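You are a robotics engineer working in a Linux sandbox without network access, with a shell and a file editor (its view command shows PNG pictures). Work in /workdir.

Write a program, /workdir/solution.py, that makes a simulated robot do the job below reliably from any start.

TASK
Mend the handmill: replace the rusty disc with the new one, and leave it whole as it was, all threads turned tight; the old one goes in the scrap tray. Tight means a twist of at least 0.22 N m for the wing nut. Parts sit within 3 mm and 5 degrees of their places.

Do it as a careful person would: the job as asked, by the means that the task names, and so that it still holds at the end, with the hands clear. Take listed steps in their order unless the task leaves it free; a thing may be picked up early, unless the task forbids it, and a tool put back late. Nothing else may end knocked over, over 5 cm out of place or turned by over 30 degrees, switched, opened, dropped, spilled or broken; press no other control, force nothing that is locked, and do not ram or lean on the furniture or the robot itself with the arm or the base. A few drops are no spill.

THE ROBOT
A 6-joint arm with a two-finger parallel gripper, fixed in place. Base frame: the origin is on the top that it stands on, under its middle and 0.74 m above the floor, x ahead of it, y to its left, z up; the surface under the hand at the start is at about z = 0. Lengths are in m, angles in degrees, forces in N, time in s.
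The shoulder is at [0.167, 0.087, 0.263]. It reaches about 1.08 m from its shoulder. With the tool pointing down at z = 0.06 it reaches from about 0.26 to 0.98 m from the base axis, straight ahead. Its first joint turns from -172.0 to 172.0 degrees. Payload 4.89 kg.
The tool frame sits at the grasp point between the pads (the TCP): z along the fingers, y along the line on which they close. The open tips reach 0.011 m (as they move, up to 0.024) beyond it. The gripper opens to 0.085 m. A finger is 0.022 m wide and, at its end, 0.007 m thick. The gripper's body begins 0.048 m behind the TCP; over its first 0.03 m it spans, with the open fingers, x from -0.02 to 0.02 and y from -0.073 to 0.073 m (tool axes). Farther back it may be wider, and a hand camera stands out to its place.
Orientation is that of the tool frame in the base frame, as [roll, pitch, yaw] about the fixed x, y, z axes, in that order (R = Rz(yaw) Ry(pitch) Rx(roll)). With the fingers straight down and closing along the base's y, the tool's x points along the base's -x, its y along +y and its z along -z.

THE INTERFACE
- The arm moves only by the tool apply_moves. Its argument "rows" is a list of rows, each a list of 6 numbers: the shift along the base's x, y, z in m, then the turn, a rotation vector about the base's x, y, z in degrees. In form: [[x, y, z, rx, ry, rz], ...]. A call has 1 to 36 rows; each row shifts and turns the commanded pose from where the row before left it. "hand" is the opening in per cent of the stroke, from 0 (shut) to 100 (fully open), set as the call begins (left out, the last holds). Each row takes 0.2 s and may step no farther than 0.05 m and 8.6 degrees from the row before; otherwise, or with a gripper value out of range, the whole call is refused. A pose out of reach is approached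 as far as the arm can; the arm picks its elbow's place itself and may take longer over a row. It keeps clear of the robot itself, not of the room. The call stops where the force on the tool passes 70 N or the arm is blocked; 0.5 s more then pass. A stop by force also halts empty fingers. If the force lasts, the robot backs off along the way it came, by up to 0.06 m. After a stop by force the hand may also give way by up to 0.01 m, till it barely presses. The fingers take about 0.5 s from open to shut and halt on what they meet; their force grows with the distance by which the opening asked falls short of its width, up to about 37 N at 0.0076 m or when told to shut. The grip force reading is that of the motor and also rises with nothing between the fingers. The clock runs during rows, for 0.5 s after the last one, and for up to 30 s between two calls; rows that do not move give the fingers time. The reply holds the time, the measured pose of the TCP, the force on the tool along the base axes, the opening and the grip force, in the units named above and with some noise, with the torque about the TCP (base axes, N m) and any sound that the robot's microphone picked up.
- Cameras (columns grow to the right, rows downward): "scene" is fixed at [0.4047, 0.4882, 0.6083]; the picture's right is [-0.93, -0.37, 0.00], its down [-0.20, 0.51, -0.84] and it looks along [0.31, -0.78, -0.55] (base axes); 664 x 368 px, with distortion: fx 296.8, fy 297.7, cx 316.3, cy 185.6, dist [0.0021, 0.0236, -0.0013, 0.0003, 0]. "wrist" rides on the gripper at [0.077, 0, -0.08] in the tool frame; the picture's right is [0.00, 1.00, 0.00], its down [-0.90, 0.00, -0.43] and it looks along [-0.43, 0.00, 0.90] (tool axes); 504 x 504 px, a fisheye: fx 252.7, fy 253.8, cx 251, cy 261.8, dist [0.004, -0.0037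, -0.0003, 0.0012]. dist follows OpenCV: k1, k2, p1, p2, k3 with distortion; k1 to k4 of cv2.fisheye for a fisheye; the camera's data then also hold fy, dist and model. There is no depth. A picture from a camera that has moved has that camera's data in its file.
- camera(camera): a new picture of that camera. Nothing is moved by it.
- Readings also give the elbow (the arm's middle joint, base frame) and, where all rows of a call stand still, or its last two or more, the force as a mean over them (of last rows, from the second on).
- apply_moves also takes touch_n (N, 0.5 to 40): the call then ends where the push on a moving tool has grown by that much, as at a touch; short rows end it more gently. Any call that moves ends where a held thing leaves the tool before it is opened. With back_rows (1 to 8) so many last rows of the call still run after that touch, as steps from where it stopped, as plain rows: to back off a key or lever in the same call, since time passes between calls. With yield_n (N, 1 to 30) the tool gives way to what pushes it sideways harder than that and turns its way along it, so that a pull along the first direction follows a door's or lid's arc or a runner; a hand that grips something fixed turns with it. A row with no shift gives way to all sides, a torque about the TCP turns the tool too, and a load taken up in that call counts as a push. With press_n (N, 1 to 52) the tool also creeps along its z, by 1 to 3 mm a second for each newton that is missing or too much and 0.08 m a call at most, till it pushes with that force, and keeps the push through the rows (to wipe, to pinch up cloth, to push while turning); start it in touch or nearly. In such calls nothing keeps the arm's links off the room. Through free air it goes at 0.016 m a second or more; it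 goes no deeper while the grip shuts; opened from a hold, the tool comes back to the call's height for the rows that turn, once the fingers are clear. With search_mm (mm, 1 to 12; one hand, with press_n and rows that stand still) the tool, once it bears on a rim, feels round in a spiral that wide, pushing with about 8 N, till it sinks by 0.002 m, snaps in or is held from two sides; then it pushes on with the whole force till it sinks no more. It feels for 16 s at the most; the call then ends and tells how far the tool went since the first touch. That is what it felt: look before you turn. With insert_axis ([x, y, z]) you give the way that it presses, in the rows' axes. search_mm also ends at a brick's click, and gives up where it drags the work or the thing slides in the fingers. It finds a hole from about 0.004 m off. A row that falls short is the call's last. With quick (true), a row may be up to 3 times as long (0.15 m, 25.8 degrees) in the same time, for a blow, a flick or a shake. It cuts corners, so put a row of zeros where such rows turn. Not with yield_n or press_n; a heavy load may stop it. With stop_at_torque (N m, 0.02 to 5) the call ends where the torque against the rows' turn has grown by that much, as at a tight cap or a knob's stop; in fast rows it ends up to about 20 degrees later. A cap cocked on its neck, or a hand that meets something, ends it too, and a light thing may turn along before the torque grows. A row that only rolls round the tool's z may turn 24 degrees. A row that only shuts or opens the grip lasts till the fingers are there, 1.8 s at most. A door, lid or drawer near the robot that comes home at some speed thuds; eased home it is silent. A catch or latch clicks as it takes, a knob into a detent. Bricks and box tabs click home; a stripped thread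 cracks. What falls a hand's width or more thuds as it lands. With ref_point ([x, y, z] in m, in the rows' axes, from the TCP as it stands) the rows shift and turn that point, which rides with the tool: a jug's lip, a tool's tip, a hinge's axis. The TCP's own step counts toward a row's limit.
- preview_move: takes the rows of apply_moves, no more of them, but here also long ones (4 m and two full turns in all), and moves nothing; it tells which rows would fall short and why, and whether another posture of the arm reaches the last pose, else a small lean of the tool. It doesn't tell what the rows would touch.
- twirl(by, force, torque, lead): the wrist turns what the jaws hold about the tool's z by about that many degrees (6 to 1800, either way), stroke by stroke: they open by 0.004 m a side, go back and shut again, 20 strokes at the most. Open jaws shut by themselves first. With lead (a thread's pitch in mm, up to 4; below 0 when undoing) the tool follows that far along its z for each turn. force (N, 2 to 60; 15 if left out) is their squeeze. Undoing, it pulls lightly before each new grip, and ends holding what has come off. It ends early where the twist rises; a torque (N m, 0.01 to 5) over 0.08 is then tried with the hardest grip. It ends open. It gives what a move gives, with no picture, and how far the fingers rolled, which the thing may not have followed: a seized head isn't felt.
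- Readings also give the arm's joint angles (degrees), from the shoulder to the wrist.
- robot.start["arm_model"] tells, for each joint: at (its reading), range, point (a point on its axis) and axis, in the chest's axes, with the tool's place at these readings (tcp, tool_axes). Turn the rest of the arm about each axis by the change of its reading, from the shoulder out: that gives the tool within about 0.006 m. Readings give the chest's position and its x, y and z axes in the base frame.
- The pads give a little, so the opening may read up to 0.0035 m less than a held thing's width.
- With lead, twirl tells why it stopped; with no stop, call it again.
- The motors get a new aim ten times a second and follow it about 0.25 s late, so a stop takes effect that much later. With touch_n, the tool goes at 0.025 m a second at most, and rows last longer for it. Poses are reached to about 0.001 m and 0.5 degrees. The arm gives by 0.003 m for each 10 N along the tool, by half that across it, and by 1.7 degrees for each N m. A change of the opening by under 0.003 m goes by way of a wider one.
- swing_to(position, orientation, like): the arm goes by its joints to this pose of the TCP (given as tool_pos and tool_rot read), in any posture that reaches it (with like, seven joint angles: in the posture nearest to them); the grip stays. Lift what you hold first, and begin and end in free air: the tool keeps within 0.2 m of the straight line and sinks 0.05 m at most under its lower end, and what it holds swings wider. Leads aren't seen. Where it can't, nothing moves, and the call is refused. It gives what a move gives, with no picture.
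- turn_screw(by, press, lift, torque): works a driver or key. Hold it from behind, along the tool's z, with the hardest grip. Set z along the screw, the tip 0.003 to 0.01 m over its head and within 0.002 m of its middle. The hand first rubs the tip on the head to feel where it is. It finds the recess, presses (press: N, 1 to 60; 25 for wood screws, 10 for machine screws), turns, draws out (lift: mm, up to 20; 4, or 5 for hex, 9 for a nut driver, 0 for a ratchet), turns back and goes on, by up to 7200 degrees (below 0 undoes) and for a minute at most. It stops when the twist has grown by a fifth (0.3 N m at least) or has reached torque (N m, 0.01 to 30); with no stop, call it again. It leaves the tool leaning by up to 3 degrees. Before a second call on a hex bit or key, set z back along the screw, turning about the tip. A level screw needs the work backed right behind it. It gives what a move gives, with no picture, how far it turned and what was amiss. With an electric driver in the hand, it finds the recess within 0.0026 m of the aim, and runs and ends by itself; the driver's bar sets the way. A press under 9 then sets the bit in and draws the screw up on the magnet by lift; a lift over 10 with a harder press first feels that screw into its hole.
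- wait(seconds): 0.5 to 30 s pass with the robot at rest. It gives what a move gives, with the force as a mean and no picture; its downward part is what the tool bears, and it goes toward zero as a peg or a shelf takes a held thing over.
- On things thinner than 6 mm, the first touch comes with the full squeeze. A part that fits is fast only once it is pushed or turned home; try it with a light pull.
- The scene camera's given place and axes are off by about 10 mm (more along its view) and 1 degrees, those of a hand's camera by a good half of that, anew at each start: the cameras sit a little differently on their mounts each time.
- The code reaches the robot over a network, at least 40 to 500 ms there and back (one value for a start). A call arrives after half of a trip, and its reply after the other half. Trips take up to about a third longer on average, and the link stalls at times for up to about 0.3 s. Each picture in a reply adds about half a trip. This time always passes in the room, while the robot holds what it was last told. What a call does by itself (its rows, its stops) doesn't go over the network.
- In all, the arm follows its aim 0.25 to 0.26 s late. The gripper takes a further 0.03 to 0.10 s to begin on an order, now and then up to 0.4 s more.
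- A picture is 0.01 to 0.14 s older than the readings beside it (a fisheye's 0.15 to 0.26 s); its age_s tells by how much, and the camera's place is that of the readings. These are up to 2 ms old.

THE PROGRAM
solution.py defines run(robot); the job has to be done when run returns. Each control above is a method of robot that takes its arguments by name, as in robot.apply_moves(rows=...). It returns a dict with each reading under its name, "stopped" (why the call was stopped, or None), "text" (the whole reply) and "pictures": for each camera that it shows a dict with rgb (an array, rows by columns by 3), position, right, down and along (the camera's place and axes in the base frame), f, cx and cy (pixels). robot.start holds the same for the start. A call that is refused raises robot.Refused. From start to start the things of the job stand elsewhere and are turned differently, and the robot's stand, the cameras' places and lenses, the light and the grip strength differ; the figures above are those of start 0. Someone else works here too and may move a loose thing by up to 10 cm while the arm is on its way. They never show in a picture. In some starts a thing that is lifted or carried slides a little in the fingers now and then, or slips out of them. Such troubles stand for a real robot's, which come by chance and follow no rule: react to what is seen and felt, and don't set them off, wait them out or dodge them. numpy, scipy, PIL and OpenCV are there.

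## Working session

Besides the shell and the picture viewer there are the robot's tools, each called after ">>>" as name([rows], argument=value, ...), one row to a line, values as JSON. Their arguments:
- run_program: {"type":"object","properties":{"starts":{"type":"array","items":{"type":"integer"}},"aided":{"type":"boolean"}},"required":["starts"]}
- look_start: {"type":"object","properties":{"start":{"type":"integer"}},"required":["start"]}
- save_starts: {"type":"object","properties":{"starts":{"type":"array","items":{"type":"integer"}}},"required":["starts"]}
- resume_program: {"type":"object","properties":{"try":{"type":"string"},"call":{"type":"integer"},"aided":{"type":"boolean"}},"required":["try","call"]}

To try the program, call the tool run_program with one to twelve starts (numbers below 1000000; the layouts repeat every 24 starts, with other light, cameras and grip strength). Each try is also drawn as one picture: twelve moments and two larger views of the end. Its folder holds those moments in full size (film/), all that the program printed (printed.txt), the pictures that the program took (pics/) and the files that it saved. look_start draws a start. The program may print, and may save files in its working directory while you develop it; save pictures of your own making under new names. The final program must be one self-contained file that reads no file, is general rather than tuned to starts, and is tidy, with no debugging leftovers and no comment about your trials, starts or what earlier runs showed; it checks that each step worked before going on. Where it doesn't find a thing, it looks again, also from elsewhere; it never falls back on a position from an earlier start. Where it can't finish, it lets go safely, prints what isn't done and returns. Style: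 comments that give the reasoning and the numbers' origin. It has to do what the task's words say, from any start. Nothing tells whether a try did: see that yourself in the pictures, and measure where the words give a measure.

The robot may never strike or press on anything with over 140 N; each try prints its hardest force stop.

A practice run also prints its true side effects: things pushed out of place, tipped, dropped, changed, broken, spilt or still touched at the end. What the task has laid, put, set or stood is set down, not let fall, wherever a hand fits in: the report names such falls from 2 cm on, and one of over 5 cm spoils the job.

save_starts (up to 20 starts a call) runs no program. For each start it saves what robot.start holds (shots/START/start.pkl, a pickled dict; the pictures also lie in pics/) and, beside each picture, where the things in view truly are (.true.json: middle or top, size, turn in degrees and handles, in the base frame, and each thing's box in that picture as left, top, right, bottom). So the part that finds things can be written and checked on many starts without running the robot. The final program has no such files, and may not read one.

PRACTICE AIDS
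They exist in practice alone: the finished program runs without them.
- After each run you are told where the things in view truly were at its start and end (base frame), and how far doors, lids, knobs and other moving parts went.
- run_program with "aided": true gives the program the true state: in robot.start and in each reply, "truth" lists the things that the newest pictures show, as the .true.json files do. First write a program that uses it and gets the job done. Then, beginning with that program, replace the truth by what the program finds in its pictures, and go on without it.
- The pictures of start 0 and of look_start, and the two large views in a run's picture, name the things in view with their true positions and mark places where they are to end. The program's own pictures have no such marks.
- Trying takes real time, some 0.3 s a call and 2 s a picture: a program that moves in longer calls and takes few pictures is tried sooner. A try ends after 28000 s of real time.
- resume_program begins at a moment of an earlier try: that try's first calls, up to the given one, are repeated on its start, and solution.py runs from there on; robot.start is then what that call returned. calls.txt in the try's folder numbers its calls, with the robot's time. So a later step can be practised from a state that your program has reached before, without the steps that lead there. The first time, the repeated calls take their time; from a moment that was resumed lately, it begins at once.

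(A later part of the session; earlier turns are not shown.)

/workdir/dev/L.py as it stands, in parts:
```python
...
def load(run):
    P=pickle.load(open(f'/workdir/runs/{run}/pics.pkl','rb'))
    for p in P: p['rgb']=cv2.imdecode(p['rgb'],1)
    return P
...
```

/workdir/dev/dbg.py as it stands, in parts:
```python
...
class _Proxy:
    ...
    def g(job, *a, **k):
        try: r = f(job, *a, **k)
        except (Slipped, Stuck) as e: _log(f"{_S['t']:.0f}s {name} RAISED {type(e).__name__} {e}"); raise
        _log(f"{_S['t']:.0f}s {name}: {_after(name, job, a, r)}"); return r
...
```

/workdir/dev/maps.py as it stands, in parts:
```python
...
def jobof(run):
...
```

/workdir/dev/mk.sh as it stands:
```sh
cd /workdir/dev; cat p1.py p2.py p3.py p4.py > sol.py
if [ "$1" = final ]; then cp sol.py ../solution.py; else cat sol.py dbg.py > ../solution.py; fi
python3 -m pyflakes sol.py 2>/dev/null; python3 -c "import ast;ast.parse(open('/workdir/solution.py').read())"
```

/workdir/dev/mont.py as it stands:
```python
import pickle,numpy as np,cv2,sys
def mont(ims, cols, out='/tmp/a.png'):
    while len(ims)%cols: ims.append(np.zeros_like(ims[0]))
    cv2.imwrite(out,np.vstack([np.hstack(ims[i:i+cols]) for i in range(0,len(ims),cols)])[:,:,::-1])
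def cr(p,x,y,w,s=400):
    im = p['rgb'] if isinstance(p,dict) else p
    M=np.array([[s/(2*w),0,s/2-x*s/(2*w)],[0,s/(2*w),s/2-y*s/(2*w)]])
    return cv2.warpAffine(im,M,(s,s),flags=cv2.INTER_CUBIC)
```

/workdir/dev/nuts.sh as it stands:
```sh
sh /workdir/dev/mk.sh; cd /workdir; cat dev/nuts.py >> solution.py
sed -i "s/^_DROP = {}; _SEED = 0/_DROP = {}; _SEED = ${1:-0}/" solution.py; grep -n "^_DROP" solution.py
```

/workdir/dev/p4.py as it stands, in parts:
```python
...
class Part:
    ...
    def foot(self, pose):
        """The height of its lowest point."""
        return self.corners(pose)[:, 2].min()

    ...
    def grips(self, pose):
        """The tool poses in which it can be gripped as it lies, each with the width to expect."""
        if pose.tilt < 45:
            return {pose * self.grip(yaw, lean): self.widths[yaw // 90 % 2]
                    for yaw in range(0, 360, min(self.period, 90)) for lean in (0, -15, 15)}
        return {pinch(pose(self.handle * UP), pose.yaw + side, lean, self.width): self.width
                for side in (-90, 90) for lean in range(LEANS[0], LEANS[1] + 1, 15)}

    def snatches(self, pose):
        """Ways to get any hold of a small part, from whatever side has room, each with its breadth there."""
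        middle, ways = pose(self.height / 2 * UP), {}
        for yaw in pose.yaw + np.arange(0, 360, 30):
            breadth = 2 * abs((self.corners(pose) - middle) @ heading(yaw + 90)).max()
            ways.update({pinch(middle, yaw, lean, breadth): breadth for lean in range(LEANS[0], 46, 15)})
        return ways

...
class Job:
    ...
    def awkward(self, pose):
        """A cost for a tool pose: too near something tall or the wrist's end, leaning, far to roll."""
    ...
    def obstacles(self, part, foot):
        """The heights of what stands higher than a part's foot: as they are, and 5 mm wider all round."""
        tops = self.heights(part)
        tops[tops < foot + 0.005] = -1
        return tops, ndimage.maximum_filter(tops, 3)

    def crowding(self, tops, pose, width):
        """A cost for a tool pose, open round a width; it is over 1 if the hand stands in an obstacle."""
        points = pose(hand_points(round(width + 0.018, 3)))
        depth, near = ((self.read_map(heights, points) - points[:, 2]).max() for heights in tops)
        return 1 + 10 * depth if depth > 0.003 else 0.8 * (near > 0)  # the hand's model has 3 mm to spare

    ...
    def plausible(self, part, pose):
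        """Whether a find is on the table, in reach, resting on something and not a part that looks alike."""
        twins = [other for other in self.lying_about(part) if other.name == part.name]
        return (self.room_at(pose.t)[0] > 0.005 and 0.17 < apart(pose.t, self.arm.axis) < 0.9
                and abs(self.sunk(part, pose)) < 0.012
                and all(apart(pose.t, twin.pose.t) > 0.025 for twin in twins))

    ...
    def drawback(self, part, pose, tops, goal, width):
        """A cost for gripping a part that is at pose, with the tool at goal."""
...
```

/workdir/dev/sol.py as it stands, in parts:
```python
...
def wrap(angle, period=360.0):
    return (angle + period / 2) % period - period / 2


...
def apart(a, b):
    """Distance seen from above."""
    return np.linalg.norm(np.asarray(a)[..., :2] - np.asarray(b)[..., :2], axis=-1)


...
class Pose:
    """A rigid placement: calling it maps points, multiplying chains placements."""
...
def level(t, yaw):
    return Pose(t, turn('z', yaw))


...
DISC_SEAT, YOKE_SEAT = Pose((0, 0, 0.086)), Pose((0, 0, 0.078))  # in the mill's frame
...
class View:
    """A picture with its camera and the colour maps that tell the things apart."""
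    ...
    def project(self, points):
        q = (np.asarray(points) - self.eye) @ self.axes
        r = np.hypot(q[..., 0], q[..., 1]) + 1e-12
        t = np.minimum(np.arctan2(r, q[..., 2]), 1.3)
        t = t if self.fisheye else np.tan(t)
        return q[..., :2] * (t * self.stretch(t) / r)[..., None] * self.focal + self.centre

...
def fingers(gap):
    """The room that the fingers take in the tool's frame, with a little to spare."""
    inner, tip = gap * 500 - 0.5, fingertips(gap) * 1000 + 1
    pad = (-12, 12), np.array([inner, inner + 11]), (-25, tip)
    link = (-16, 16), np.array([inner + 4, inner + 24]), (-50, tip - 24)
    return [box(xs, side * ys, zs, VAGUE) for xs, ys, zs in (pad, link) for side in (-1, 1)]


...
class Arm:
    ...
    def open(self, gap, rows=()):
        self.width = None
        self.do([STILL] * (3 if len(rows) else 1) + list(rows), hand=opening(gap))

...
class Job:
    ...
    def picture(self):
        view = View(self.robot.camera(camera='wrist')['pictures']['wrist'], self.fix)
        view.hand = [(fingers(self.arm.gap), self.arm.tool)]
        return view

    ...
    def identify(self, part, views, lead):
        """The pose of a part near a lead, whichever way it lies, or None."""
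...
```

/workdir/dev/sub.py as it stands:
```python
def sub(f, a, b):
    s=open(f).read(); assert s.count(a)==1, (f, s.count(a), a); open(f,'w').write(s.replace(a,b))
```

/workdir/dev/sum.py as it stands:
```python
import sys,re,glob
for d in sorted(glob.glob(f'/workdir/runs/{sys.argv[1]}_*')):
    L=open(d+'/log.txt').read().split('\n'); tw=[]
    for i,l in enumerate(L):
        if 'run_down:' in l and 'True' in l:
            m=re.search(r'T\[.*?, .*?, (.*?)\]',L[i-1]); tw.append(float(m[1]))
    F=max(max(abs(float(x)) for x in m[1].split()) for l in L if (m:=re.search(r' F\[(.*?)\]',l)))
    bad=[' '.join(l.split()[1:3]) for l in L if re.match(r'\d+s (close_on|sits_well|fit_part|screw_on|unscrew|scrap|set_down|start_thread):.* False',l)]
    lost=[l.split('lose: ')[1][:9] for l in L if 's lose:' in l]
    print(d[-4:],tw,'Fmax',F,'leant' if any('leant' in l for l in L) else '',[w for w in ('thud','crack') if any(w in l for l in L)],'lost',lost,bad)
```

>>> run_program(starts=[14000,14001,14002,14003,14004,14005,14006,14007,14009,14010,14011,14012])

```text
start 14000: the program ran to its end; ended at 712 s after 450 calls; force stops 0; side effects: none; picture: runs/072_start14000/film.png
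truly, at the start (base frame, m): handmill body middle [0.359, -0.212, 0.07], turned 142.0 degrees; new disc middle [0.771, -0.344, 0.023], turned -100.0 degrees; mill yoke middle [0.365, -0.204, 0.117], turned 142.0 degrees; wing nut middle [0.415, -0.244, 0.14], turned 142.0 degrees; wing nut middle [0.314, -0.165, 0.14], turned 142.0 degrees; rusty disc middle [0.365, -0.204, 0.099], turned 142.0 degrees; scrap tray top [0.071, -0.278, 0.004], turned -170.0 degrees
truly, at the end (base frame, m): handmill body middle [0.358, -0.212, 0.07], turned 142.0 degrees; new disc middle [0.364, -0.204, 0.099], turned -128.0 degrees; mill yoke middle [0.365, -0.205, 0.117], turned 142.0 degrees; wing nut middle [0.66, -0.27, 0.022], turned -141.0 degrees; wing nut middle [0.661, -0.295, 0.022], turned -137.0 degrees; rusty disc middle [0.102, -0.288, 0.017], turned 91.0 degrees; scrap tray top [0.071, -0.278, 0.004], turned -170.0 degrees; mill leaflet middle [0.059, -0.55, 0.133], turned 174.0 degrees; scrap tray middle [0.071, -0.278, 0.014], turned -170.0 degrees
The yoke has slipped and is fetched again.
The yoke has slipped and is fetched again.
Stopped, as the wing nut cannot be found. Not done: screw a wing nut tight, screw a wing nut tight, leave the mill whole in its place.
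t 711.8 calls 450

start 14001: the program ran to its end; ended at 755 s after 435 calls; force stops 0; side effects: none; picture: runs/072_start14001/film.png
truly, at the start (base frame, m): handmill body middle [0.445, -0.071, 0.07], turned -10.0 degrees; new disc middle [0.283, 0.257, 0.023], turned 15.0 degrees; mill yoke middle [0.443, -0.081, 0.117], turned -10.0 degrees; wing nut middle [0.38, -0.069, 0.14], turned -10.0 degrees; wing nut middle [0.506, -0.092, 0.14], turned -10.0 degrees; rusty disc middle [0.443, -0.081, 0.099], turned -10.0 degrees; scrap tray top [0.643, -0.26, 0.004], turned -44.0 degrees; scrap tray middle [0.643, -0.26, 0.014], turned -44.0 degrees; mill leaflet middle [0.853, -0.066, 0.133], turned -41.0 degrees
truly, at the end (base frame, m): handmill body middle [0.445, -0.07, 0.07], turned -10.0 degrees; new disc middle [0.443, -0.081, 0.099], turned -10.0 degrees; mill yoke middle [0.443, -0.08, 0.117], turned -10.0 degrees; wing nut middle [0.38, -0.069, 0.14], turned -175.0 degrees; wing nut middle [0.506, -0.092, 0.14], turned -169.0 degrees; rusty disc middle [0.642, -0.26, 0.017], turned -30.0 degrees; scrap tray top [0.643, -0.26, 0.004], turned -44.0 degrees; scrap tray middle [0.643, -0.26, 0.014], turned -44.0 degrees; mill leaflet middle [0.853, -0.066, 0.133], turned -41.0 degrees
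A wing nut is turned tight with 0.67 N m.
A wing nut is turned tight with 0.65 N m.
The mill is mended.
t 754.7 calls 435

start 14002: the program ran to its end; ended at 965 s after 595 calls; force stops 0; side effects: none; picture: runs/072_start14002/film.png
truly, at the start (base frame, m): handmill body middle [0.37, -0.293, 0.07], turned -158.0 degrees; new disc middle [0.669, -0.317, 0.023], turned 24.0 degrees; mill yoke middle [0.367, -0.283, 0.117], turned -158.0 degrees; wing nut middle [0.426, -0.26, 0.14], turned -158.0 degrees; wing nut middle [0.307, -0.307, 0.14], turned -158.0 degrees; rusty disc middle [0.367, -0.283, 0.099], turned -158.0 degrees; scrap tray top [0.116, -0.284, 0.004], turned -165.0 degrees; mill parts board middle [0.726, -0.252, 0.005], turned -155.0 degrees
truly, at the end (base frame, m): handmill body middle [0.37, -0.292, 0.07], turned -158.0 degrees; new disc middle [0.366, -0.283, 0.099], turned 21.0 degrees; mill yoke middle [0.367, -0.282, 0.117], turned -158.0 degrees; wing nut middle [0.426, -0.259, 0.14], turned -11.0 degrees; wing nut middle [0.307, -0.306, 0.14], turned -29.0 degrees; rusty disc middle [0.115, -0.282, 0.017], turned 150.0 degrees; scrap tray top [0.116, -0.284, 0.004], turned -165.0 degrees; scrap tray middle [0.116, -0.284, 0.014], turned -165.0 degrees; mill leaflet middle [0.087, -0.579, 0.133], turned 180.0 degrees
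The wing nut has slipped and is fetched again.
The wing nut has slipped and is fetched again.
A wing nut is turned tight with 0.68 N m.
A wing nut is turned tight with 0.57 N m.
The mill is mended.
t 964.8 calls 595

start 14003: the program ran to its end; ended at 885 s after 487 calls; force stops 0; side effects: none; picture: runs/072_start14003/film.png
truly, at the start (base frame, m): handmill body middle [0.41, 0.21, 0.07], turned 27.0 degrees; new disc middle [0.072, 0.412, 0.023], turned -52.0 degrees; mill yoke middle [0.414, 0.201, 0.117], turned 27.0 degrees; wing nut middle [0.357, 0.173, 0.14], turned 27.0 degrees; wing nut middle [0.472, 0.23, 0.14], turned 27.0 degrees; rusty disc middle [0.414, 0.201, 0.099], turned 27.0 degrees; scrap tray top [0.674, 0.231, 0.004], turned 17.0 degrees
truly, at the end (base frame, m): handmill body middle [0.409, 0.211, 0.07], turned 26.0 degrees; new disc middle [0.414, 0.202, 0.099], turned -64.0 degrees; mill yoke middle [0.413, 0.202, 0.117], turned 26.0 degrees; wing nut middle [0.356, 0.173, 0.14], turned 43.0 degrees; wing nut middle [0.471, 0.23, 0.14], turned -125.0 degrees; rusty disc middle [0.673, 0.232, 0.017], turned 30.0 degrees; scrap tray top [0.674, 0.231, 0.004], turned 17.0 degrees; scrap tray middle [0.674, 0.231, 0.014], turned 17.0 degrees; mill leaflet middle [0.709, 0.516, 0.133], turned -10.0 degrees
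The yoke has slipped and is fetched again.
A wing nut is turned tight with 0.76 N m.
A wing nut is turned tight with 0.52 N m.
The mill is mended.
t 885.2 calls 487

start 14004: the program ran to its end; ended at 775 s after 439 calls; force stops 0; side effects: none; picture: runs/072_start14004/film.png
truly, at the start (base frame, m): handmill body middle [0.492, -0.132, 0.07], turned -74.0 degrees; new disc middle [0.438, 0.155, 0.023], turned -139.0 degrees; mill yoke middle [0.483, -0.135, 0.117], turned -74.0 degrees; wing nut middle [0.465, -0.074, 0.14], turned -74.0 degrees; wing nut middle [0.501, -0.196, 0.14], turned -74.0 degrees; rusty disc middle [0.483, -0.135, 0.099], turned -74.0 degrees; scrap tray top [0.715, -0.304, 0.004], turned -35.0 degrees; mill leaflet middle [0.881, -0.088, 0.133], turned -54.0 degrees
truly, at the end (base frame, m): handmill body middle [0.491, -0.132, 0.07], turned -74.0 degrees; new disc middle [0.481, -0.135, 0.099], turned -164.0 degrees; mill yoke middle [0.482, -0.136, 0.117], turned -74.0 degrees; wing nut middle [0.464, -0.074, 0.14], turned 9.0 degrees; wing nut middle [0.5, -0.196, 0.14], turned -179.0 degrees; rusty disc middle [0.715, -0.304, 0.017], turned -60.0 degrees; scrap tray top [0.715, -0.304, 0.004], turned -35.0 degrees; scrap tray middle [0.715, -0.304, 0.014], turned -35.0 degrees
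A wing nut is turned tight with 0.62 N m.
A wing nut is turned tight with 0.53 N m.
The mill is mended.
t 775.0 calls 439

start 14005: the program ran to its end; ended at 781 s after 437 calls; force stops 0; side effects: none; picture: runs/072_start14005/film.png
truly, at the start (base frame, m): handmill body middle [0.507, -0.167, 0.07], turned -52.0 degrees; new disc middle [0.504, 0.086, 0.013], turned -136.0 degrees; mill yoke middle [0.499, -0.173, 0.117], turned -52.0 degrees; wing nut middle [0.46, -0.123, 0.14], turned -52.0 degrees; wing nut middle [0.539, -0.224, 0.14], turned -52.0 degrees; rusty disc middle [0.499, -0.173, 0.099], turned -52.0 degrees; scrap tray top [0.658, -0.372, 0.004], turned -31.0 degrees; mill leaflet middle [0.87, -0.113, 0.133], turned -36.0 degrees
truly, at the end (base frame, m): handmill body middle [0.507, -0.167, 0.07], turned -52.0 degrees; new disc middle [0.5, -0.173, 0.099], turned 129.0 degrees; mill yoke middle [0.499, -0.172, 0.117], turned -51.0 degrees; wing nut middle [0.459, -0.123, 0.14], turned -179.0 degrees; wing nut middle [0.539, -0.223, 0.14], turned -180.0 degrees; rusty disc middle [0.658, -0.37, 0.017], turned -60.0 degrees; scrap tray top [0.658, -0.372, 0.004], turned -31.0 degrees; scrap tray middle [0.658, -0.372, 0.014], turned -31.0 degrees; mill leaflet middle [0.87, -0.113, 0.133], turned -36.0 degrees
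A wing nut is turned tight with 0.63 N m.
A wing nut is turned tight with 0.77 N m.
The mill is mended.
t 780.4 calls 437

start 14006: the program ran to its end; ended at 813 s after 435 calls; force stops 0; side effects: none; picture: runs/072_start14006/film.png
truly, at the start (base frame, m): handmill body middle [0.268, -0.346, 0.07], turned -70.0 degrees; new disc middle [0.427, -0.024, 0.023], turned 69.0 degrees; mill yoke middle [0.258, -0.349, 0.117], turned -70.0 degrees; wing nut middle [0.236, -0.289, 0.14], turned -70.0 degrees; wing nut middle [0.28, -0.41, 0.14], turned -70.0 degrees; rusty disc middle [0.258, -0.349, 0.099], turned -70.0 degrees; scrap tray top [0.212, -0.625, 0.004], turned -73.0 degrees; scrap tray middle [0.212, -0.625, 0.014], turned -73.0 degrees
truly, at the end (base frame, m): handmill body middle [0.267, -0.345, 0.07], turned -70.0 degrees; new disc middle [0.259, -0.348, 0.099], turned 21.0 degrees; mill yoke middle [0.258, -0.349, 0.117], turned -70.0 degrees; wing nut middle [0.236, -0.289, 0.14], turned 137.0 degrees; wing nut middle [0.28, -0.409, 0.14], turned 144.0 degrees; rusty disc middle [0.21, -0.628, 0.017], turned -60.0 degrees; scrap tray top [0.212, -0.625, 0.004], turned -73.0 degrees; scrap tray middle [0.212, -0.625, 0.014], turned -73.0 degrees; mill leaflet middle [0.564, -0.628, 0.133], turned -94.0 degrees
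A wing nut is turned tight with 0.52 N m.
A wing nut is turned tight with 0.59 N m.
The mill is mended.
t 812.8 calls 435

start 14007: the program ran to its end; ended at 772 s after 468 calls; force stops 0; side effects: none; picture: runs/072_start14007/film.png
truly, at the start (base frame, m): handmill body middle [0.349, -0.082, 0.07], turned -135.0 degrees; new disc middle [0.566, -0.002, 0.013], turned 45.0 degrees; mill yoke middle [0.342, -0.075, 0.117], turned -135.0 degrees; wing nut middle [0.387, -0.03, 0.14], turned -135.0 degrees; wing nut middle [0.297, -0.121, 0.14], turned -135.0 degrees; rusty disc middle [0.342, -0.075, 0.099], turned -135.0 degrees; scrap tray top [0.21, -0.269, 0.004], turned -155.0 degrees; mill leaflet middle [0.442, -0.358, 0.133], turned -132.0 degrees
truly, at the end (base frame, m): handmill body middle [0.348, -0.081, 0.07], turned -135.0 degrees; new disc middle [0.342, -0.074, 0.099], turned 45.0 degrees; mill yoke middle [0.342, -0.074, 0.117], turned -135.0 degrees; wing nut middle [0.386, -0.029, 0.14], turned 10.0 degrees; wing nut middle [0.296, -0.12, 0.14], turned 163.0 degrees; rusty disc middle [0.209, -0.271, 0.017], turned 180.0 degrees; scrap tray top [0.21, -0.269, 0.004], turned -155.0 degrees; mill leaflet middle [0.442, -0.358, 0.133], turned -132.0 degrees; mill parts board middle [0.633, 0.273, 0.005], turned -150.0 degrees
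A wing nut is turned tight with 0.74 N m.
A wing nut is turned tight with 0.72 N m.
The mill is mended.
t 772.3 calls 468

start 14009: the program ran to its end; ended at 839 s after 450 calls; force stops 0; side effects: none; picture: runs/072_start14009/film.png
truly, at the start (base frame, m): handmill body middle [0.376, -0.296, 0.07], turned 171.0 degrees; new disc middle [0.664, -0.384, 0.023], turned -149.0 degrees; mill yoke middle [0.377, -0.286, 0.117], turned 171.0 degrees; wing nut middle [0.44, -0.296, 0.14], turned 171.0 degrees; wing nut middle [0.314, -0.275, 0.14], turned 171.0 degrees; rusty disc middle [0.377, -0.286, 0.099], turned 171.0 degrees; scrap tray top [0.121, -0.268, 0.004], turned 159.0 degrees; mill leaflet middle [0.157, -0.571, 0.133], turned 176.0 degrees; scrap tray middle [0.121, -0.268, 0.014], turned 159.0 degrees
truly, at the end (base frame, m): handmill body middle [0.375, -0.295, 0.07], turned 171.0 degrees; new disc middle [0.377, -0.284, 0.099], turned 171.0 degrees; mill yoke middle [0.377, -0.286, 0.117], turned 171.0 degrees; wing nut middle [0.44, -0.295, 0.14], turned 167.0 degrees; wing nut middle [0.314, -0.274, 0.14], turned -28.0 degrees; rusty disc middle [0.115, -0.282, 0.017], turned 90.0 degrees; scrap tray top [0.121, -0.268, 0.004], turned 159.0 degrees; mill leaflet middle [0.157, -0.571, 0.133], turned 176.0 degrees; scrap tray middle [0.121, -0.268, 0.014], turned 159.0 degrees
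A wing nut is turned tight with 0.57 N m.
A wing nut is turned tight with 0.63 N m.
The mill is mended.
t 839.2 calls 450

start 14010: the program ran to its end; ended at 853 s after 438 calls; force stops 0; side effects: none; picture: runs/072_start14010/film.png
truly, at the start (base frame, m): handmill body middle [0.425, -0.317, 0.07], turned 180.0 degrees; new disc middle [0.669, -0.339, 0.023], turned 36.0 degrees; mill yoke middle [0.425, -0.307, 0.117], turned 180.0 degrees; wing nut middle [0.489, -0.307, 0.14], turned 180.0 degrees; wing nut middle [0.361, -0.307, 0.14], turned 180.0 degrees; rusty disc middle [0.425, -0.307, 0.099], turned 180.0 degrees; scrap tray top [0.147, -0.286, 0.004], turned -145.0 degrees; mill leaflet middle [0.048, -0.555, 0.133], turned 172.0 degrees; scrap tray middle [0.147, -0.286, 0.014], turned -145.0 degrees
truly, at the end (base frame, m): handmill body middle [0.425, -0.316, 0.07], turned 180.0 degrees; new disc middle [0.424, -0.307, 0.099], turned 0.0 degrees; mill yoke middle [0.424, -0.306, 0.117], turned 180.0 degrees; wing nut middle [0.489, -0.306, 0.14], turned 168.0 degrees; wing nut middle [0.361, -0.306, 0.14], turned -25.0 degrees; rusty disc middle [0.147, -0.285, 0.017], turned 90.0 degrees; scrap tray top [0.147, -0.286, 0.004], turned -145.0 degrees; scrap tray middle [0.147, -0.286, 0.014], turned -145.0 degrees; mill leaflet middle [0.048, -0.555, 0.133], turned 172.0 degrees
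A wing nut is turned tight with 0.58 N m.
A wing nut is turned tight with 0.67 N m.
The mill is mended.
t 853.0 calls 438

start 14011: the program ran to its end; ended at 823 s after 484 calls; force stops 0; side effects: none; picture: runs/072_start14011/film.png
truly, at the start (base frame, m): handmill body middle [0.377, -0.199, 0.07], turned 166.0 degrees; new disc middle [0.647, -0.35, 0.023], turned 99.0 degrees; mill yoke middle [0.38, -0.19, 0.117], turned 166.0 degrees; wing nut middle [0.442, -0.206, 0.14], turned 166.0 degrees; wing nut middle [0.318, -0.174, 0.14], turned 166.0 degrees; rusty disc middle [0.38, -0.19, 0.099], turned 166.0 degrees; scrap tray top [0.126, -0.281, 0.004], turned 175.0 degrees; mill leaflet middle [0.07, -0.538, 0.133], turned 164.0 degrees
truly, at the end (base frame, m): handmill body middle [0.377, -0.199, 0.07], turned 166.0 degrees; new disc middle [0.379, -0.189, 0.099], turned 76.0 degrees; mill yoke middle [0.38, -0.189, 0.117], turned 165.0 degrees; wing nut middle [0.441, -0.205, 0.14], turned 172.0 degrees; wing nut middle [0.317, -0.173, 0.14], turned -17.0 degrees; rusty disc middle [0.126, -0.283, 0.017], turned 90.0 degrees; scrap tray top [0.126, -0.281, 0.004], turned 175.0 degrees; scrap tray middle [0.126, -0.281, 0.014], turned 175.0 degrees; mill leaflet middle [0.07, -0.538, 0.133], turned 164.0 degrees
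The new disc has slipped and is fetched again.
A wing nut is turned tight with 0.66 N m.
A wing nut is turned tight with 0.53 N m.
The mill is mended.
t 823.3 calls 484

start 14012: the program ran to its end; ended at 812 s after 440 calls; force stops 0; side effects: none; picture: runs/072_start14012/film.png
truly, at the start (base frame, m): handmill body middle [0.391, -0.192, 0.07], turned -177.0 degrees; new disc middle [0.612, -0.199, 0.023], turned 10.0 degrees; mill yoke middle [0.39, -0.182, 0.117], turned -177.0 degrees; wing nut middle [0.454, -0.179, 0.14], turned -177.0 degrees; wing nut middle [0.326, -0.185, 0.14], turned -177.0 degrees; rusty disc middle [0.39, -0.182, 0.099], turned -177.0 degrees; scrap tray top [0.16, -0.302, 0.004], turned -162.0 degrees
truly, at the end (base frame, m): handmill body middle [0.391, -0.191, 0.07], turned -178.0 degrees; new disc middle [0.39, -0.181, 0.099], turned 3.0 degrees; mill yoke middle [0.39, -0.181, 0.117], turned -177.0 degrees; wing nut middle [0.454, -0.178, 0.14], turned -5.0 degrees; wing nut middle [0.326, -0.184, 0.14], turned -35.0 degrees; rusty disc middle [0.162, -0.305, 0.017], turned 150.0 degrees; scrap tray top [0.16, -0.302, 0.004], turned -162.0 degrees; scrap tray middle [0.16, -0.302, 0.014], turned -162.0 degrees; mill leaflet middle [0.13, -0.532, 0.133], turned -175.0 degrees
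A wing nut is turned tight with 0.59 N m.
A wing nut is turned tight with 0.55 N m.
The mill is mended.
t 811.6 calls 440
```

```bash
cd /workdir; python3 dev/sum.py 072; grep -v "^  #" runs/072_start14000/log.txt | grep -v "free_places\|^    fit" | cut -c1-170 | sed -n 1,140p
```

```text
4000 [] Fmax 9.0  ['thud'] lost ['yoke []', 'yoke []'] ['close_on: wing']
4001 [0.67, 0.65] Fmax 9.0  [] lost [] []
4002 [0.68, 0.57] Fmax 9.0  ['thud'] lost ['wing nut ', 'wing nut '] ['unscrew: wing', 'sits_well: wing', 'sits_well: yoke', 'fit_part: yoke', 'sits_well: yoke']
4003 [0.76, 0.52] Fmax 10.6  [] lost ['yoke []'] ['sits_well: wing', 'start_thread: wing', 'screw_on: wing', 'sits_well: wing']
4004 [0.62, 0.53] Fmax 9.9  [] lost [] []
4005 [0.63, 0.77] Fmax 8.4  [] lost [] []
4006 [0.52, 0.59] Fmax 9.3  [] lost [] []
4007 [0.74, 0.72] Fmax 9.3  [] lost [] ['close_on: new']
4009 [0.57, 0.63] Fmax 11.4  [] lost [] ['set_down: rusty']
4010 [0.58, 0.67] Fmax 10.1  [] lost [] []
4011 [0.66, 0.53] Fmax 9.1  [] lost ['new disc '] ['sits_well: yoke', 'fit_part: yoke', 'sits_well: yoke']
4012 [0.59, 0.55] Fmax 8.3  [] lost [] []
2s find_mill:  <350.0 -192.0 0.0 y140.0 t0.0>
39s map_table:  
39s survey: fix [ 5.8 -1.7  0.7  4.5  6.   4.5] tray <81.0 -274.0 0.0 y10.0 t0.0> new <778.0 -348.0 5.0 y0.0 t0.0>
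48s locate_mill: <365.1 -205.3 0.0 y142.1 t0.0>
48s make_room:  
53s locate_mill: <364.9 -205.3 0.0 y142.1 t0.0>
58s nut_on: <415.8 -245.0 128.2 y142.8 t0.0> 
169s unscrew: wing nut True
169s sits_well: wing nut True held <0.0 0.0 25.5 y90.0 t180.0> share 0.64 held:
169s best: <621.0 -204.0 35.5 y-50.0 t180.0> awk 0.00
181s set_down: wing nut True
181s park: wing nut True
181s move: wing nut 
188s locate_mill: <364.9 -204.8 0.0 y142.2 t0.0>
192s nut_on: <314.4 -164.9 126.5 y143.6 t0.0> 
310s unscrew: wing nut True
310s sits_well: wing nut True held <0.0 0.0 25.5 y90.0 t180.0> share 0.68 held:
310s best: <661.0 -294.0 35.5 y-50.0 t180.0> awk 0.00
323s set_down: wing nut True
323s park: wing nut True
323s move: wing nut 
330s locate_mill: <364.5 -204.4 0.0 y142.1 t0.0>
330s best: <364.5 -204.4 163.0 y-127.9 t180.0> awk 0.00
337s close_on: yoke True
340s take: yoke True
340s sits_well: yoke True held <0.3 0.0 85.1 y90.0 t180.0> share 0.79 held:
340s best: <436.2 -438.8 85.1 y-130.0 t180.0> awk 0.00
351s set_down: yoke True
351s park: yoke True
351s move: yoke 
357s locate_mill: <364.5 -204.4 0.0 y142.1 t0.0>
357s best: <364.5 -204.4 120.0 y-127.9 t180.0> awk 0.00
364s close_on: rusty disc True
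365s take: rusty disc True
369s locate_tray:  
369s best: <99.9 -288.2 37.7 y180.0 t180.0> awk 0.00
382s set_down: rusty disc True
384s locate_tray:  
389s make_out: <102.3 -287.3 0.0 y0.0 t0.0> 0.96
389s locate: rusty disc <102.3 -287.3 0.0 y0.0 t0.0> 
389s scrap: rusty disc True
389s move: rusty disc 
395s locate_mill: <365.0 -205.0 0.0 y142.1 t0.0>
401s make_out: <771.6 -344.4 10.4 y-9.1 t0.0> 1.00
401s locate: new disc <771.6 -344.4 10.4 y-9.1 t0.0> 
401s best: <771.6 -344.4 44.4 y-99.1 t180.0> awk 0.00
409s close_on: new disc True
410s take: new disc True
410s best: <364.7 -205.3 120.5 y-127.9 t180.0> awk 0.00
418s sits_well: new disc True held <-0.5 -0.0 34.5 y-90.0 t180.0> share 0.84 held:
418s best: <365.1 -205.4 120.5 y-82.9 t180.0> awk 0.00
423s sink:  0.011549476342990306
427s sink:  0.01344947634299029
438s sink:  4.9476342990295574e-05
446s excess: new disc 0.0005430988705741324
446s fit_part: new disc True
446s move: new disc 
450s locate_mill: <364.5 -204.7 0.0 y142.1 t0.0>
450s square_up:  
454s locate_mill: <364.7 -204.6 0.0 y142.1 t0.0>
461s make_out: <435.5 -439.6 0.3 y139.7 t0.0> 0.82
461s locate: yoke <435.5 -439.6 0.3 y139.7 t0.0> 
461s best: <435.5 -439.6 85.3 y-130.3 t180.0> awk 0.00
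467s close_on: yoke True
470s take: yoke True
470s best: <365.3 -204.0 163.4 y-127.9 t180.0> awk 0.00
473s fit_part RAISED Slipped 
474s lose: yoke []
480s locate_mill: <364.6 -204.8 0.0 y142.1 t0.0>
486s make_out: <435.0 -440.4 0.3 y139.4 t0.0> 0.83
486s locate: yoke <435.0 -440.4 0.3 y139.4 t0.0> 
486s best: <435.0 -440.4 85.3 y-130.6 t180.0> awk 0.00
494s close_on: yoke True
497s take: yoke True
497s best: <365.1 -204.1 162.4 y-127.9 t180.0> awk 0.00
500s fit_part RAISED Slipped 
501s lose: yoke []
508s locate_mill: <364.7 -204.8 0.0 y142.1 t0.0>
514s make_out: <437.9 -444.1 0.1 y139.6 t0.0> 0.83
514s locate: yoke <437.9 -444.1 0.1 y139.6 t0.0> 
514s best: <437.9 -444.1 85.1 y-130.4 t180.0> awk 0.00
521s close_on: yoke True
524s take: yoke True
524s best: <364.3 -205.3 161.9 y-127.9 t180.0> awk 0.00
529s sits_well: yoke True held <-0.7 0.0 83.9 y90.0 t180.0> share 0.80 held:
537s sink:  0.00020554155256383155
545s excess: yoke -0.00019999999999995022
545s fit_part: yoke True
545s move: yoke 
548s locate_mill: <364.5 -204.8 0.0 y141.9 t0.0>
555s make_out: <621.9 -205.0 11.0 y43.5 t0.0> 0.90
555s locate: wing nut <621.9 -205.0 11.0 y-136.5 t0.0> 
555s best: <621.9 -205.0 36.5 y-46.5 t180.0> awk 0.00
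566s close_on: wing nut False
566s take: wing nut False
573s locate_mill: <364.8 -205.0 0.0 y141.9 t0.0>
579s make_out: <659.5 -261.5 12.8 y29.5 t90.0> 0.20
579s make_out: <658.9 -269.3 23.8 y19.7 t180.0> 0.56
579s make_out: <672.8 -255.5 13.7 y176.7 t113.0> 0.19
579s make_out: <662.5 -259.1 24.0 y25.5 t113.0> 0.15
579s make_out: <621.9 -205.0 11.0 y-136.5 t0.0> 0.00
586s make_out: <662.6 -266.4 13.8 y173.7 t90.0> 0.20
586s make_out: <655.0 -269.1 14.7 y75.6 t90.0> 0.22
586s make_out: <659.3 -264.2 19.0 y-0.3 t113.0> 0.19
586s make_out: <660.0 -270.5 22.2 y24.5 t180.0> 0.53
613s make_out: <188.3 -470.4 2.7 y26.6 t0.0> 0.20
613s make_out: <258.3 -477.0 4.5 y18.6 t0.0> 0.13
613s make_out: <199.7 -461.5 11.9 y177.6 t102.4> 0.25
613s make_out: <273.5 -477.9 12.6 y126.8 t90.0> 0.30
613s make_out: <194.1 -462.3 12.6 y-2.3 t90.0> 0.22
613s make_out: <254.4 -468.7 11.6 y8.8 t90.0> 0.19
613s make_out: <215.0 -465.9 28.1 y173.5 t174.1> 0.21
613s make_out: <274.2 -494.5 27.6 y84.1 t180.0> 0.25
613s make_out: <153.2 -459.3 30.0 y171.7 t180.0> 0.13
613s make_out: <199.9 -460.3 17.2 y173.1 t118.0> 0.18
613s make_out: <273.2 -477.0 17.1 y129.1 t113.0> 0.33
613s make_out: <193.6 -460.5 16.4 y-1.0 t118.5> 0.21
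613s make_out: <259.3 -467.3 15.5 y3.3 t113.0> 0.08
613s make_out: <255.9 -493.6 19.6 y173.9 t113.0> 0.16
625s make_out: <647.4 -266.1 12.6 y41.7 t121.2> 0.15
625s make_out: <645.0 -271.7 17.6 y53.7 t113.0> 0.23
634s make_out: <222.2 -474.6 3.6 y153.2 t0.0> 0.16
634s make_out: <274.2 -493.1 4.2 y98.6 t0.0> 0.13
634s make_out: <261.2 -470.3 11.3 y174.1 t90.0> 0.16
634s make_out: <173.3 -483.0 10.6 y2.9 t90.0> 0.12
634s make_out: <259.2 -469.8 12.5 y-1.7 t90.0> 0.14
634s make_out: <190.7 -462.3 13.0 y8.1 t90.0> 0.16
634s make_out: <219.2 -469.8 28.8 y173.7 t180.0> 0.18
634s make_out: <269.6 -488.9 29.7 y122.6 t180.0> 0.12
634s make_out: <202.0 -459.3 16.5 y175.6 t113.0> 0.10
634s make_out: <261.0 -469.0 16.6 y174.6 t113.0> 0.18
634s make_out: <192.9 -460.6 16.8 y2.4 t117.9> 0.13
634s make_out: <259.4 -468.7 16.1 y-0.3 t113.0> 0.15
634s make_out: <177.6 -483.2 16.1 y180.0 t119.7> 0.11
648s make_out: <365.4 99.9 31.8 y0.1 t180.0> 0.16
675s make_out: <265.7 108.0 12.3 y48.5 t90.0> 0.26
675s make_out: <248.6 99.7 12.7 y176.2 t90.0> 0.23
675s make_out: <246.6 101.4 29.8 y0.1 t180.0> 0.18
675s make_out: <196.8 101.3 29.7 y0.4 t180.0> 0.20
675s make_out: <248.8 98.1 17.4 y1.3 t113.0> 0.16
```

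View /workdir/runs/072_start14000/film.png

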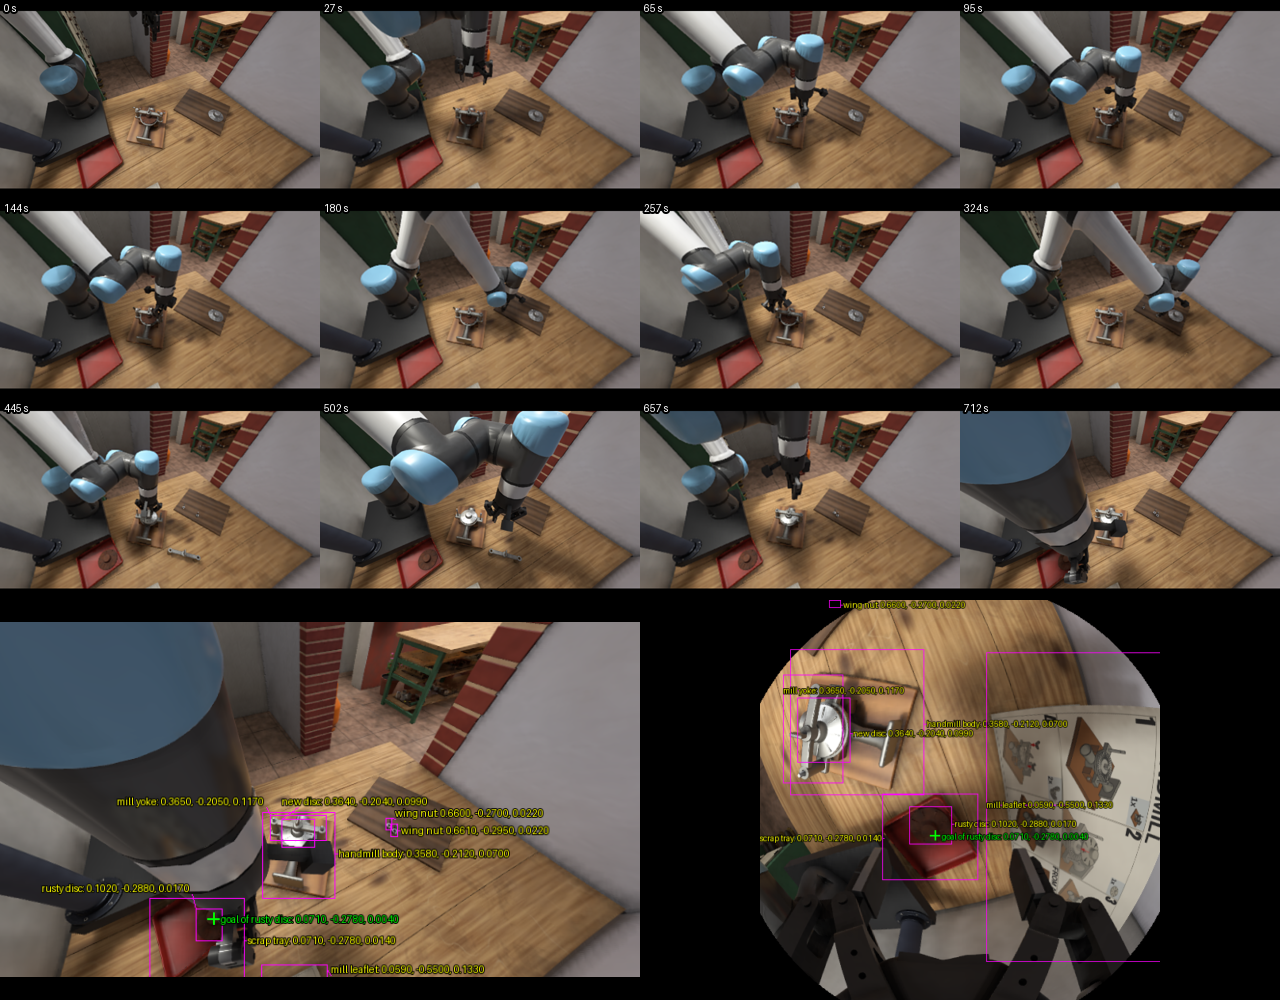

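```bash
cd /workdir/dev; cat L.py; cat > tw.py <<'E'
from maps import *
run='072_start14000'
j=jobof(run); P=pickle.load(open(f'/workdir/runs/{run}/pics.pkl','rb'))
print([(round(p['time']),p['tag'][-24:]) for p in P if p['time']>545][:14])
def V(p):
    q=dict(p); q['rgb']=cv2.imdecode(p['rgb'],1); v=View(q,p['fix']); v.hand=[(fingers(p['gap']),Pose(*p['tool']))]; return v
j.new.seat=DISC_SEAT; j.old.seat=None; j.old.pose=Pose((.102,-.287,0))
a,b=j.nuts; a.seat=b.seat=None; a.pose=level((.6219,-.205,.011),-136.5); b.pose=level((.661,-.294,.01),-140); j.in_work=a
if __name__=='__main__':
  for lo,hi,lead in ((574,580,a.pose),(581,587,level((.659,-.269,.01),20))):
    S=[p for p in P if lo<=p['time']<=hi and 'locate.' in p['tag']]
    vs=[V(p) for p in S]
    r=j.identify(a,vs,lead); print(len(vs),r and (r.t*1e3,r.yaw,r.tilt))
  ims=[]
  for p in [p for p in P if 574<=p['time']<=587]:
    v=V(p); x,y=v.project((.66,-.28,.02)).astype(int); ims.append(cv2.resize(v.picture['rgb'][max(y-50,0):y+50,max(x-50,0):x+50,::-1],(400,400),interpolation=cv2.INTER_CUBIC))
  cv2.imwrite('o.png',np.hstack(ims))
E
python3 tw.py
```

```text
import sys,pickle,json,time,os,glob; sys.path.insert(0,'/workdir/dev')
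exec(''.join(open(f'/workdir/dev/{f}.py').read() for f in ('p1','p2','p3','p4','ov')))
from mont import *
np.set_printoptions(suppress=True,precision=1,linewidth=200)
def load(run):
    P=pickle.load(open(f'/workdir/runs/{run}/pics.pkl','rb'))
    for p in P: p['rgb']=cv2.imdecode(p['rgb'],1)
    return P
def V(p,fix=None):
    v=View(p,p['fix'] if fix is None else fix); v.tool=Pose(*p['tool']); v.hand=[(fingers(p['gap']),v.tool)]; return v
def tru(p,name): return [t for t in p['truth'] if name in t['name'] and 'centre' in t]
def tpose(t):
    h={'wing nut':.012,'mill yoke':.039,'handmill body':0.07}.get(t['name'],.013)
    return level(t['centre'],t['yaw'])*Pose((0,-0.0095*(h==0.07),-h))
R=lambda p:f'<{(p.t*1000)} y{p.yaw:.1f} t{p.tilt:.1f}>'
[(546, 'ate_mill.look_at.picture'), (548, 'ate_mill.look_at.picture'), (553, 'locate.look_at.picture'), (555, 'locate.look_at.picture'), (571, 'ate_mill.look_at.picture'), (573, 'ate_mill.look_at.picture'), (577, 'locate.look_at.picture'), (579, 'locate.look_at.picture'), (584, 'locate.look_at.picture'), (586, 'locate.look_at.picture'), (590, 'ocate.look_round.picture'), (594, 'ocate.look_round.picture'), (598, 'ocate.look_round.picture'), (602, 'ocate.look_round.picture')]
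2 None
2 None
```

View /workdir/dev/o.png

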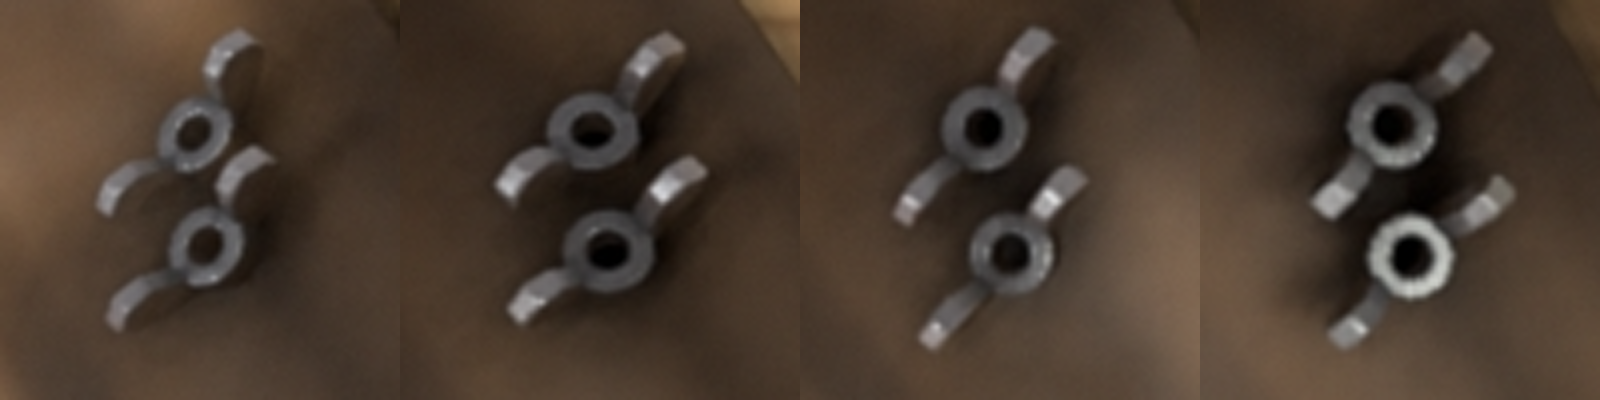

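```bash
cd /workdir/dev; cat > ed.py <<'E'
from sub import sub
f='p4.py'
sub(f,'''                and all(apart(pose.t, twin.pose.t) > 0.025 for twin in twins))''',
'''                and all(apart(pose.t, twin.pose.t) > 0.012 for twin in twins))  # a nut's hub is 15 mm wide''')
E
python3 ed.py; sh mk.sh; cat >> tw.py <<'E'
  pose=r; tops=j.obstacles(a,a.foot(pose)); known=a.grips(pose); W={**known,**a.snatches(pose)}
  rows=sorted((round(j.awkward(g)+j.drawback(a,pose,tops,g,w)+0.15*(known.get(g)!=a.width),2),j.crowding(tops,g,w),round(180-g.tilt),round(w*1e3),g in known,round(wrap(g.yaw-pose.yaw))) for g,w in W.items())
  for x in rows[:8]: print(x)
  print([x for x in rows if x[4]])
E
python3 tw.py
```

```text
[(546, 'ate_mill.look_at.picture'), (548, 'ate_mill.look_at.picture'), (553, 'locate.look_at.picture'), (555, 'locate.look_at.picture'), (571, 'ate_mill.look_at.picture'), (573, 'ate_mill.look_at.picture'), (577, 'locate.look_at.picture'), (579, 'locate.look_at.picture'), (584, 'locate.look_at.picture'), (586, 'locate.look_at.picture'), (590, 'ocate.look_round.picture'), (594, 'ocate.look_round.picture'), (598, 'ocate.look_round.picture'), (602, 'ocate.look_round.picture')]
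2 (array([ 659.4, -270.4,   10.1]), np.float64(39.02865266299446), np.float64(1.2074182697257333e-06))
2 (array([ 659.9, -270.4,   10.1]), np.float64(39.02940874620908), np.float64(0.0))
(np.float64(0.15), np.float64(0.0), 0, 39, False, -120)
(np.float64(0.15), np.float64(0.0), 0, 39, False, 60)
(np.float64(0.25), np.float64(0.0), 15, 39, False, -120)
(np.float64(0.25), np.float64(0.0), 15, 39, False, -120)
(np.float64(0.25), np.float64(0.0), 15, 39, False, 60)
(np.float64(0.25), np.float64(0.0), 15, 39, False, 60)
(np.float64(0.39), np.float64(0.0), 30, 39, False, -120)
(np.float64(0.39), np.float64(0.0), 30, 39, False, 60)
[(np.float64(0.8), np.float64(0.8), 0, 42, True, -90), (np.float64(0.8), np.float64(0.8), 0, 42, True, 90), (np.float64(0.9), np.float64(0.8), 15, 42, True, -90), (np.float64(0.9), np.float64(0.8), 15, 42, True, -90), (np.float64(0.9), np.float64(0.8), 15, 42, True, 90), (np.float64(0.9), np.float64(0.8), 15, 42, True, 90), (np.float64(inf), np.float64(1.1912624531894946), 15, 15, True, -180), (np.float64(inf), np.float64(1.1912624531894946), 15, 15, True, 0), (np.float64(inf), np.float64(1.2055970464567112), 15, 15, True, -180), (np.float64(inf), np.float64(1.2055970464567112), 15, 15, True, 0), (np.float64(inf), np.float64(1.2169364810366348), 0, 15, True, -180), (np.float64(inf), np.float64(1.2169364810366348), 0, 15, True, 0)]
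```

```bash
cd /workdir/dev; sh nuts.sh 2
```

```text
1608:_DROP = {}; _SEED = 2; _MAXDROP = 4; _TILT = 0
```

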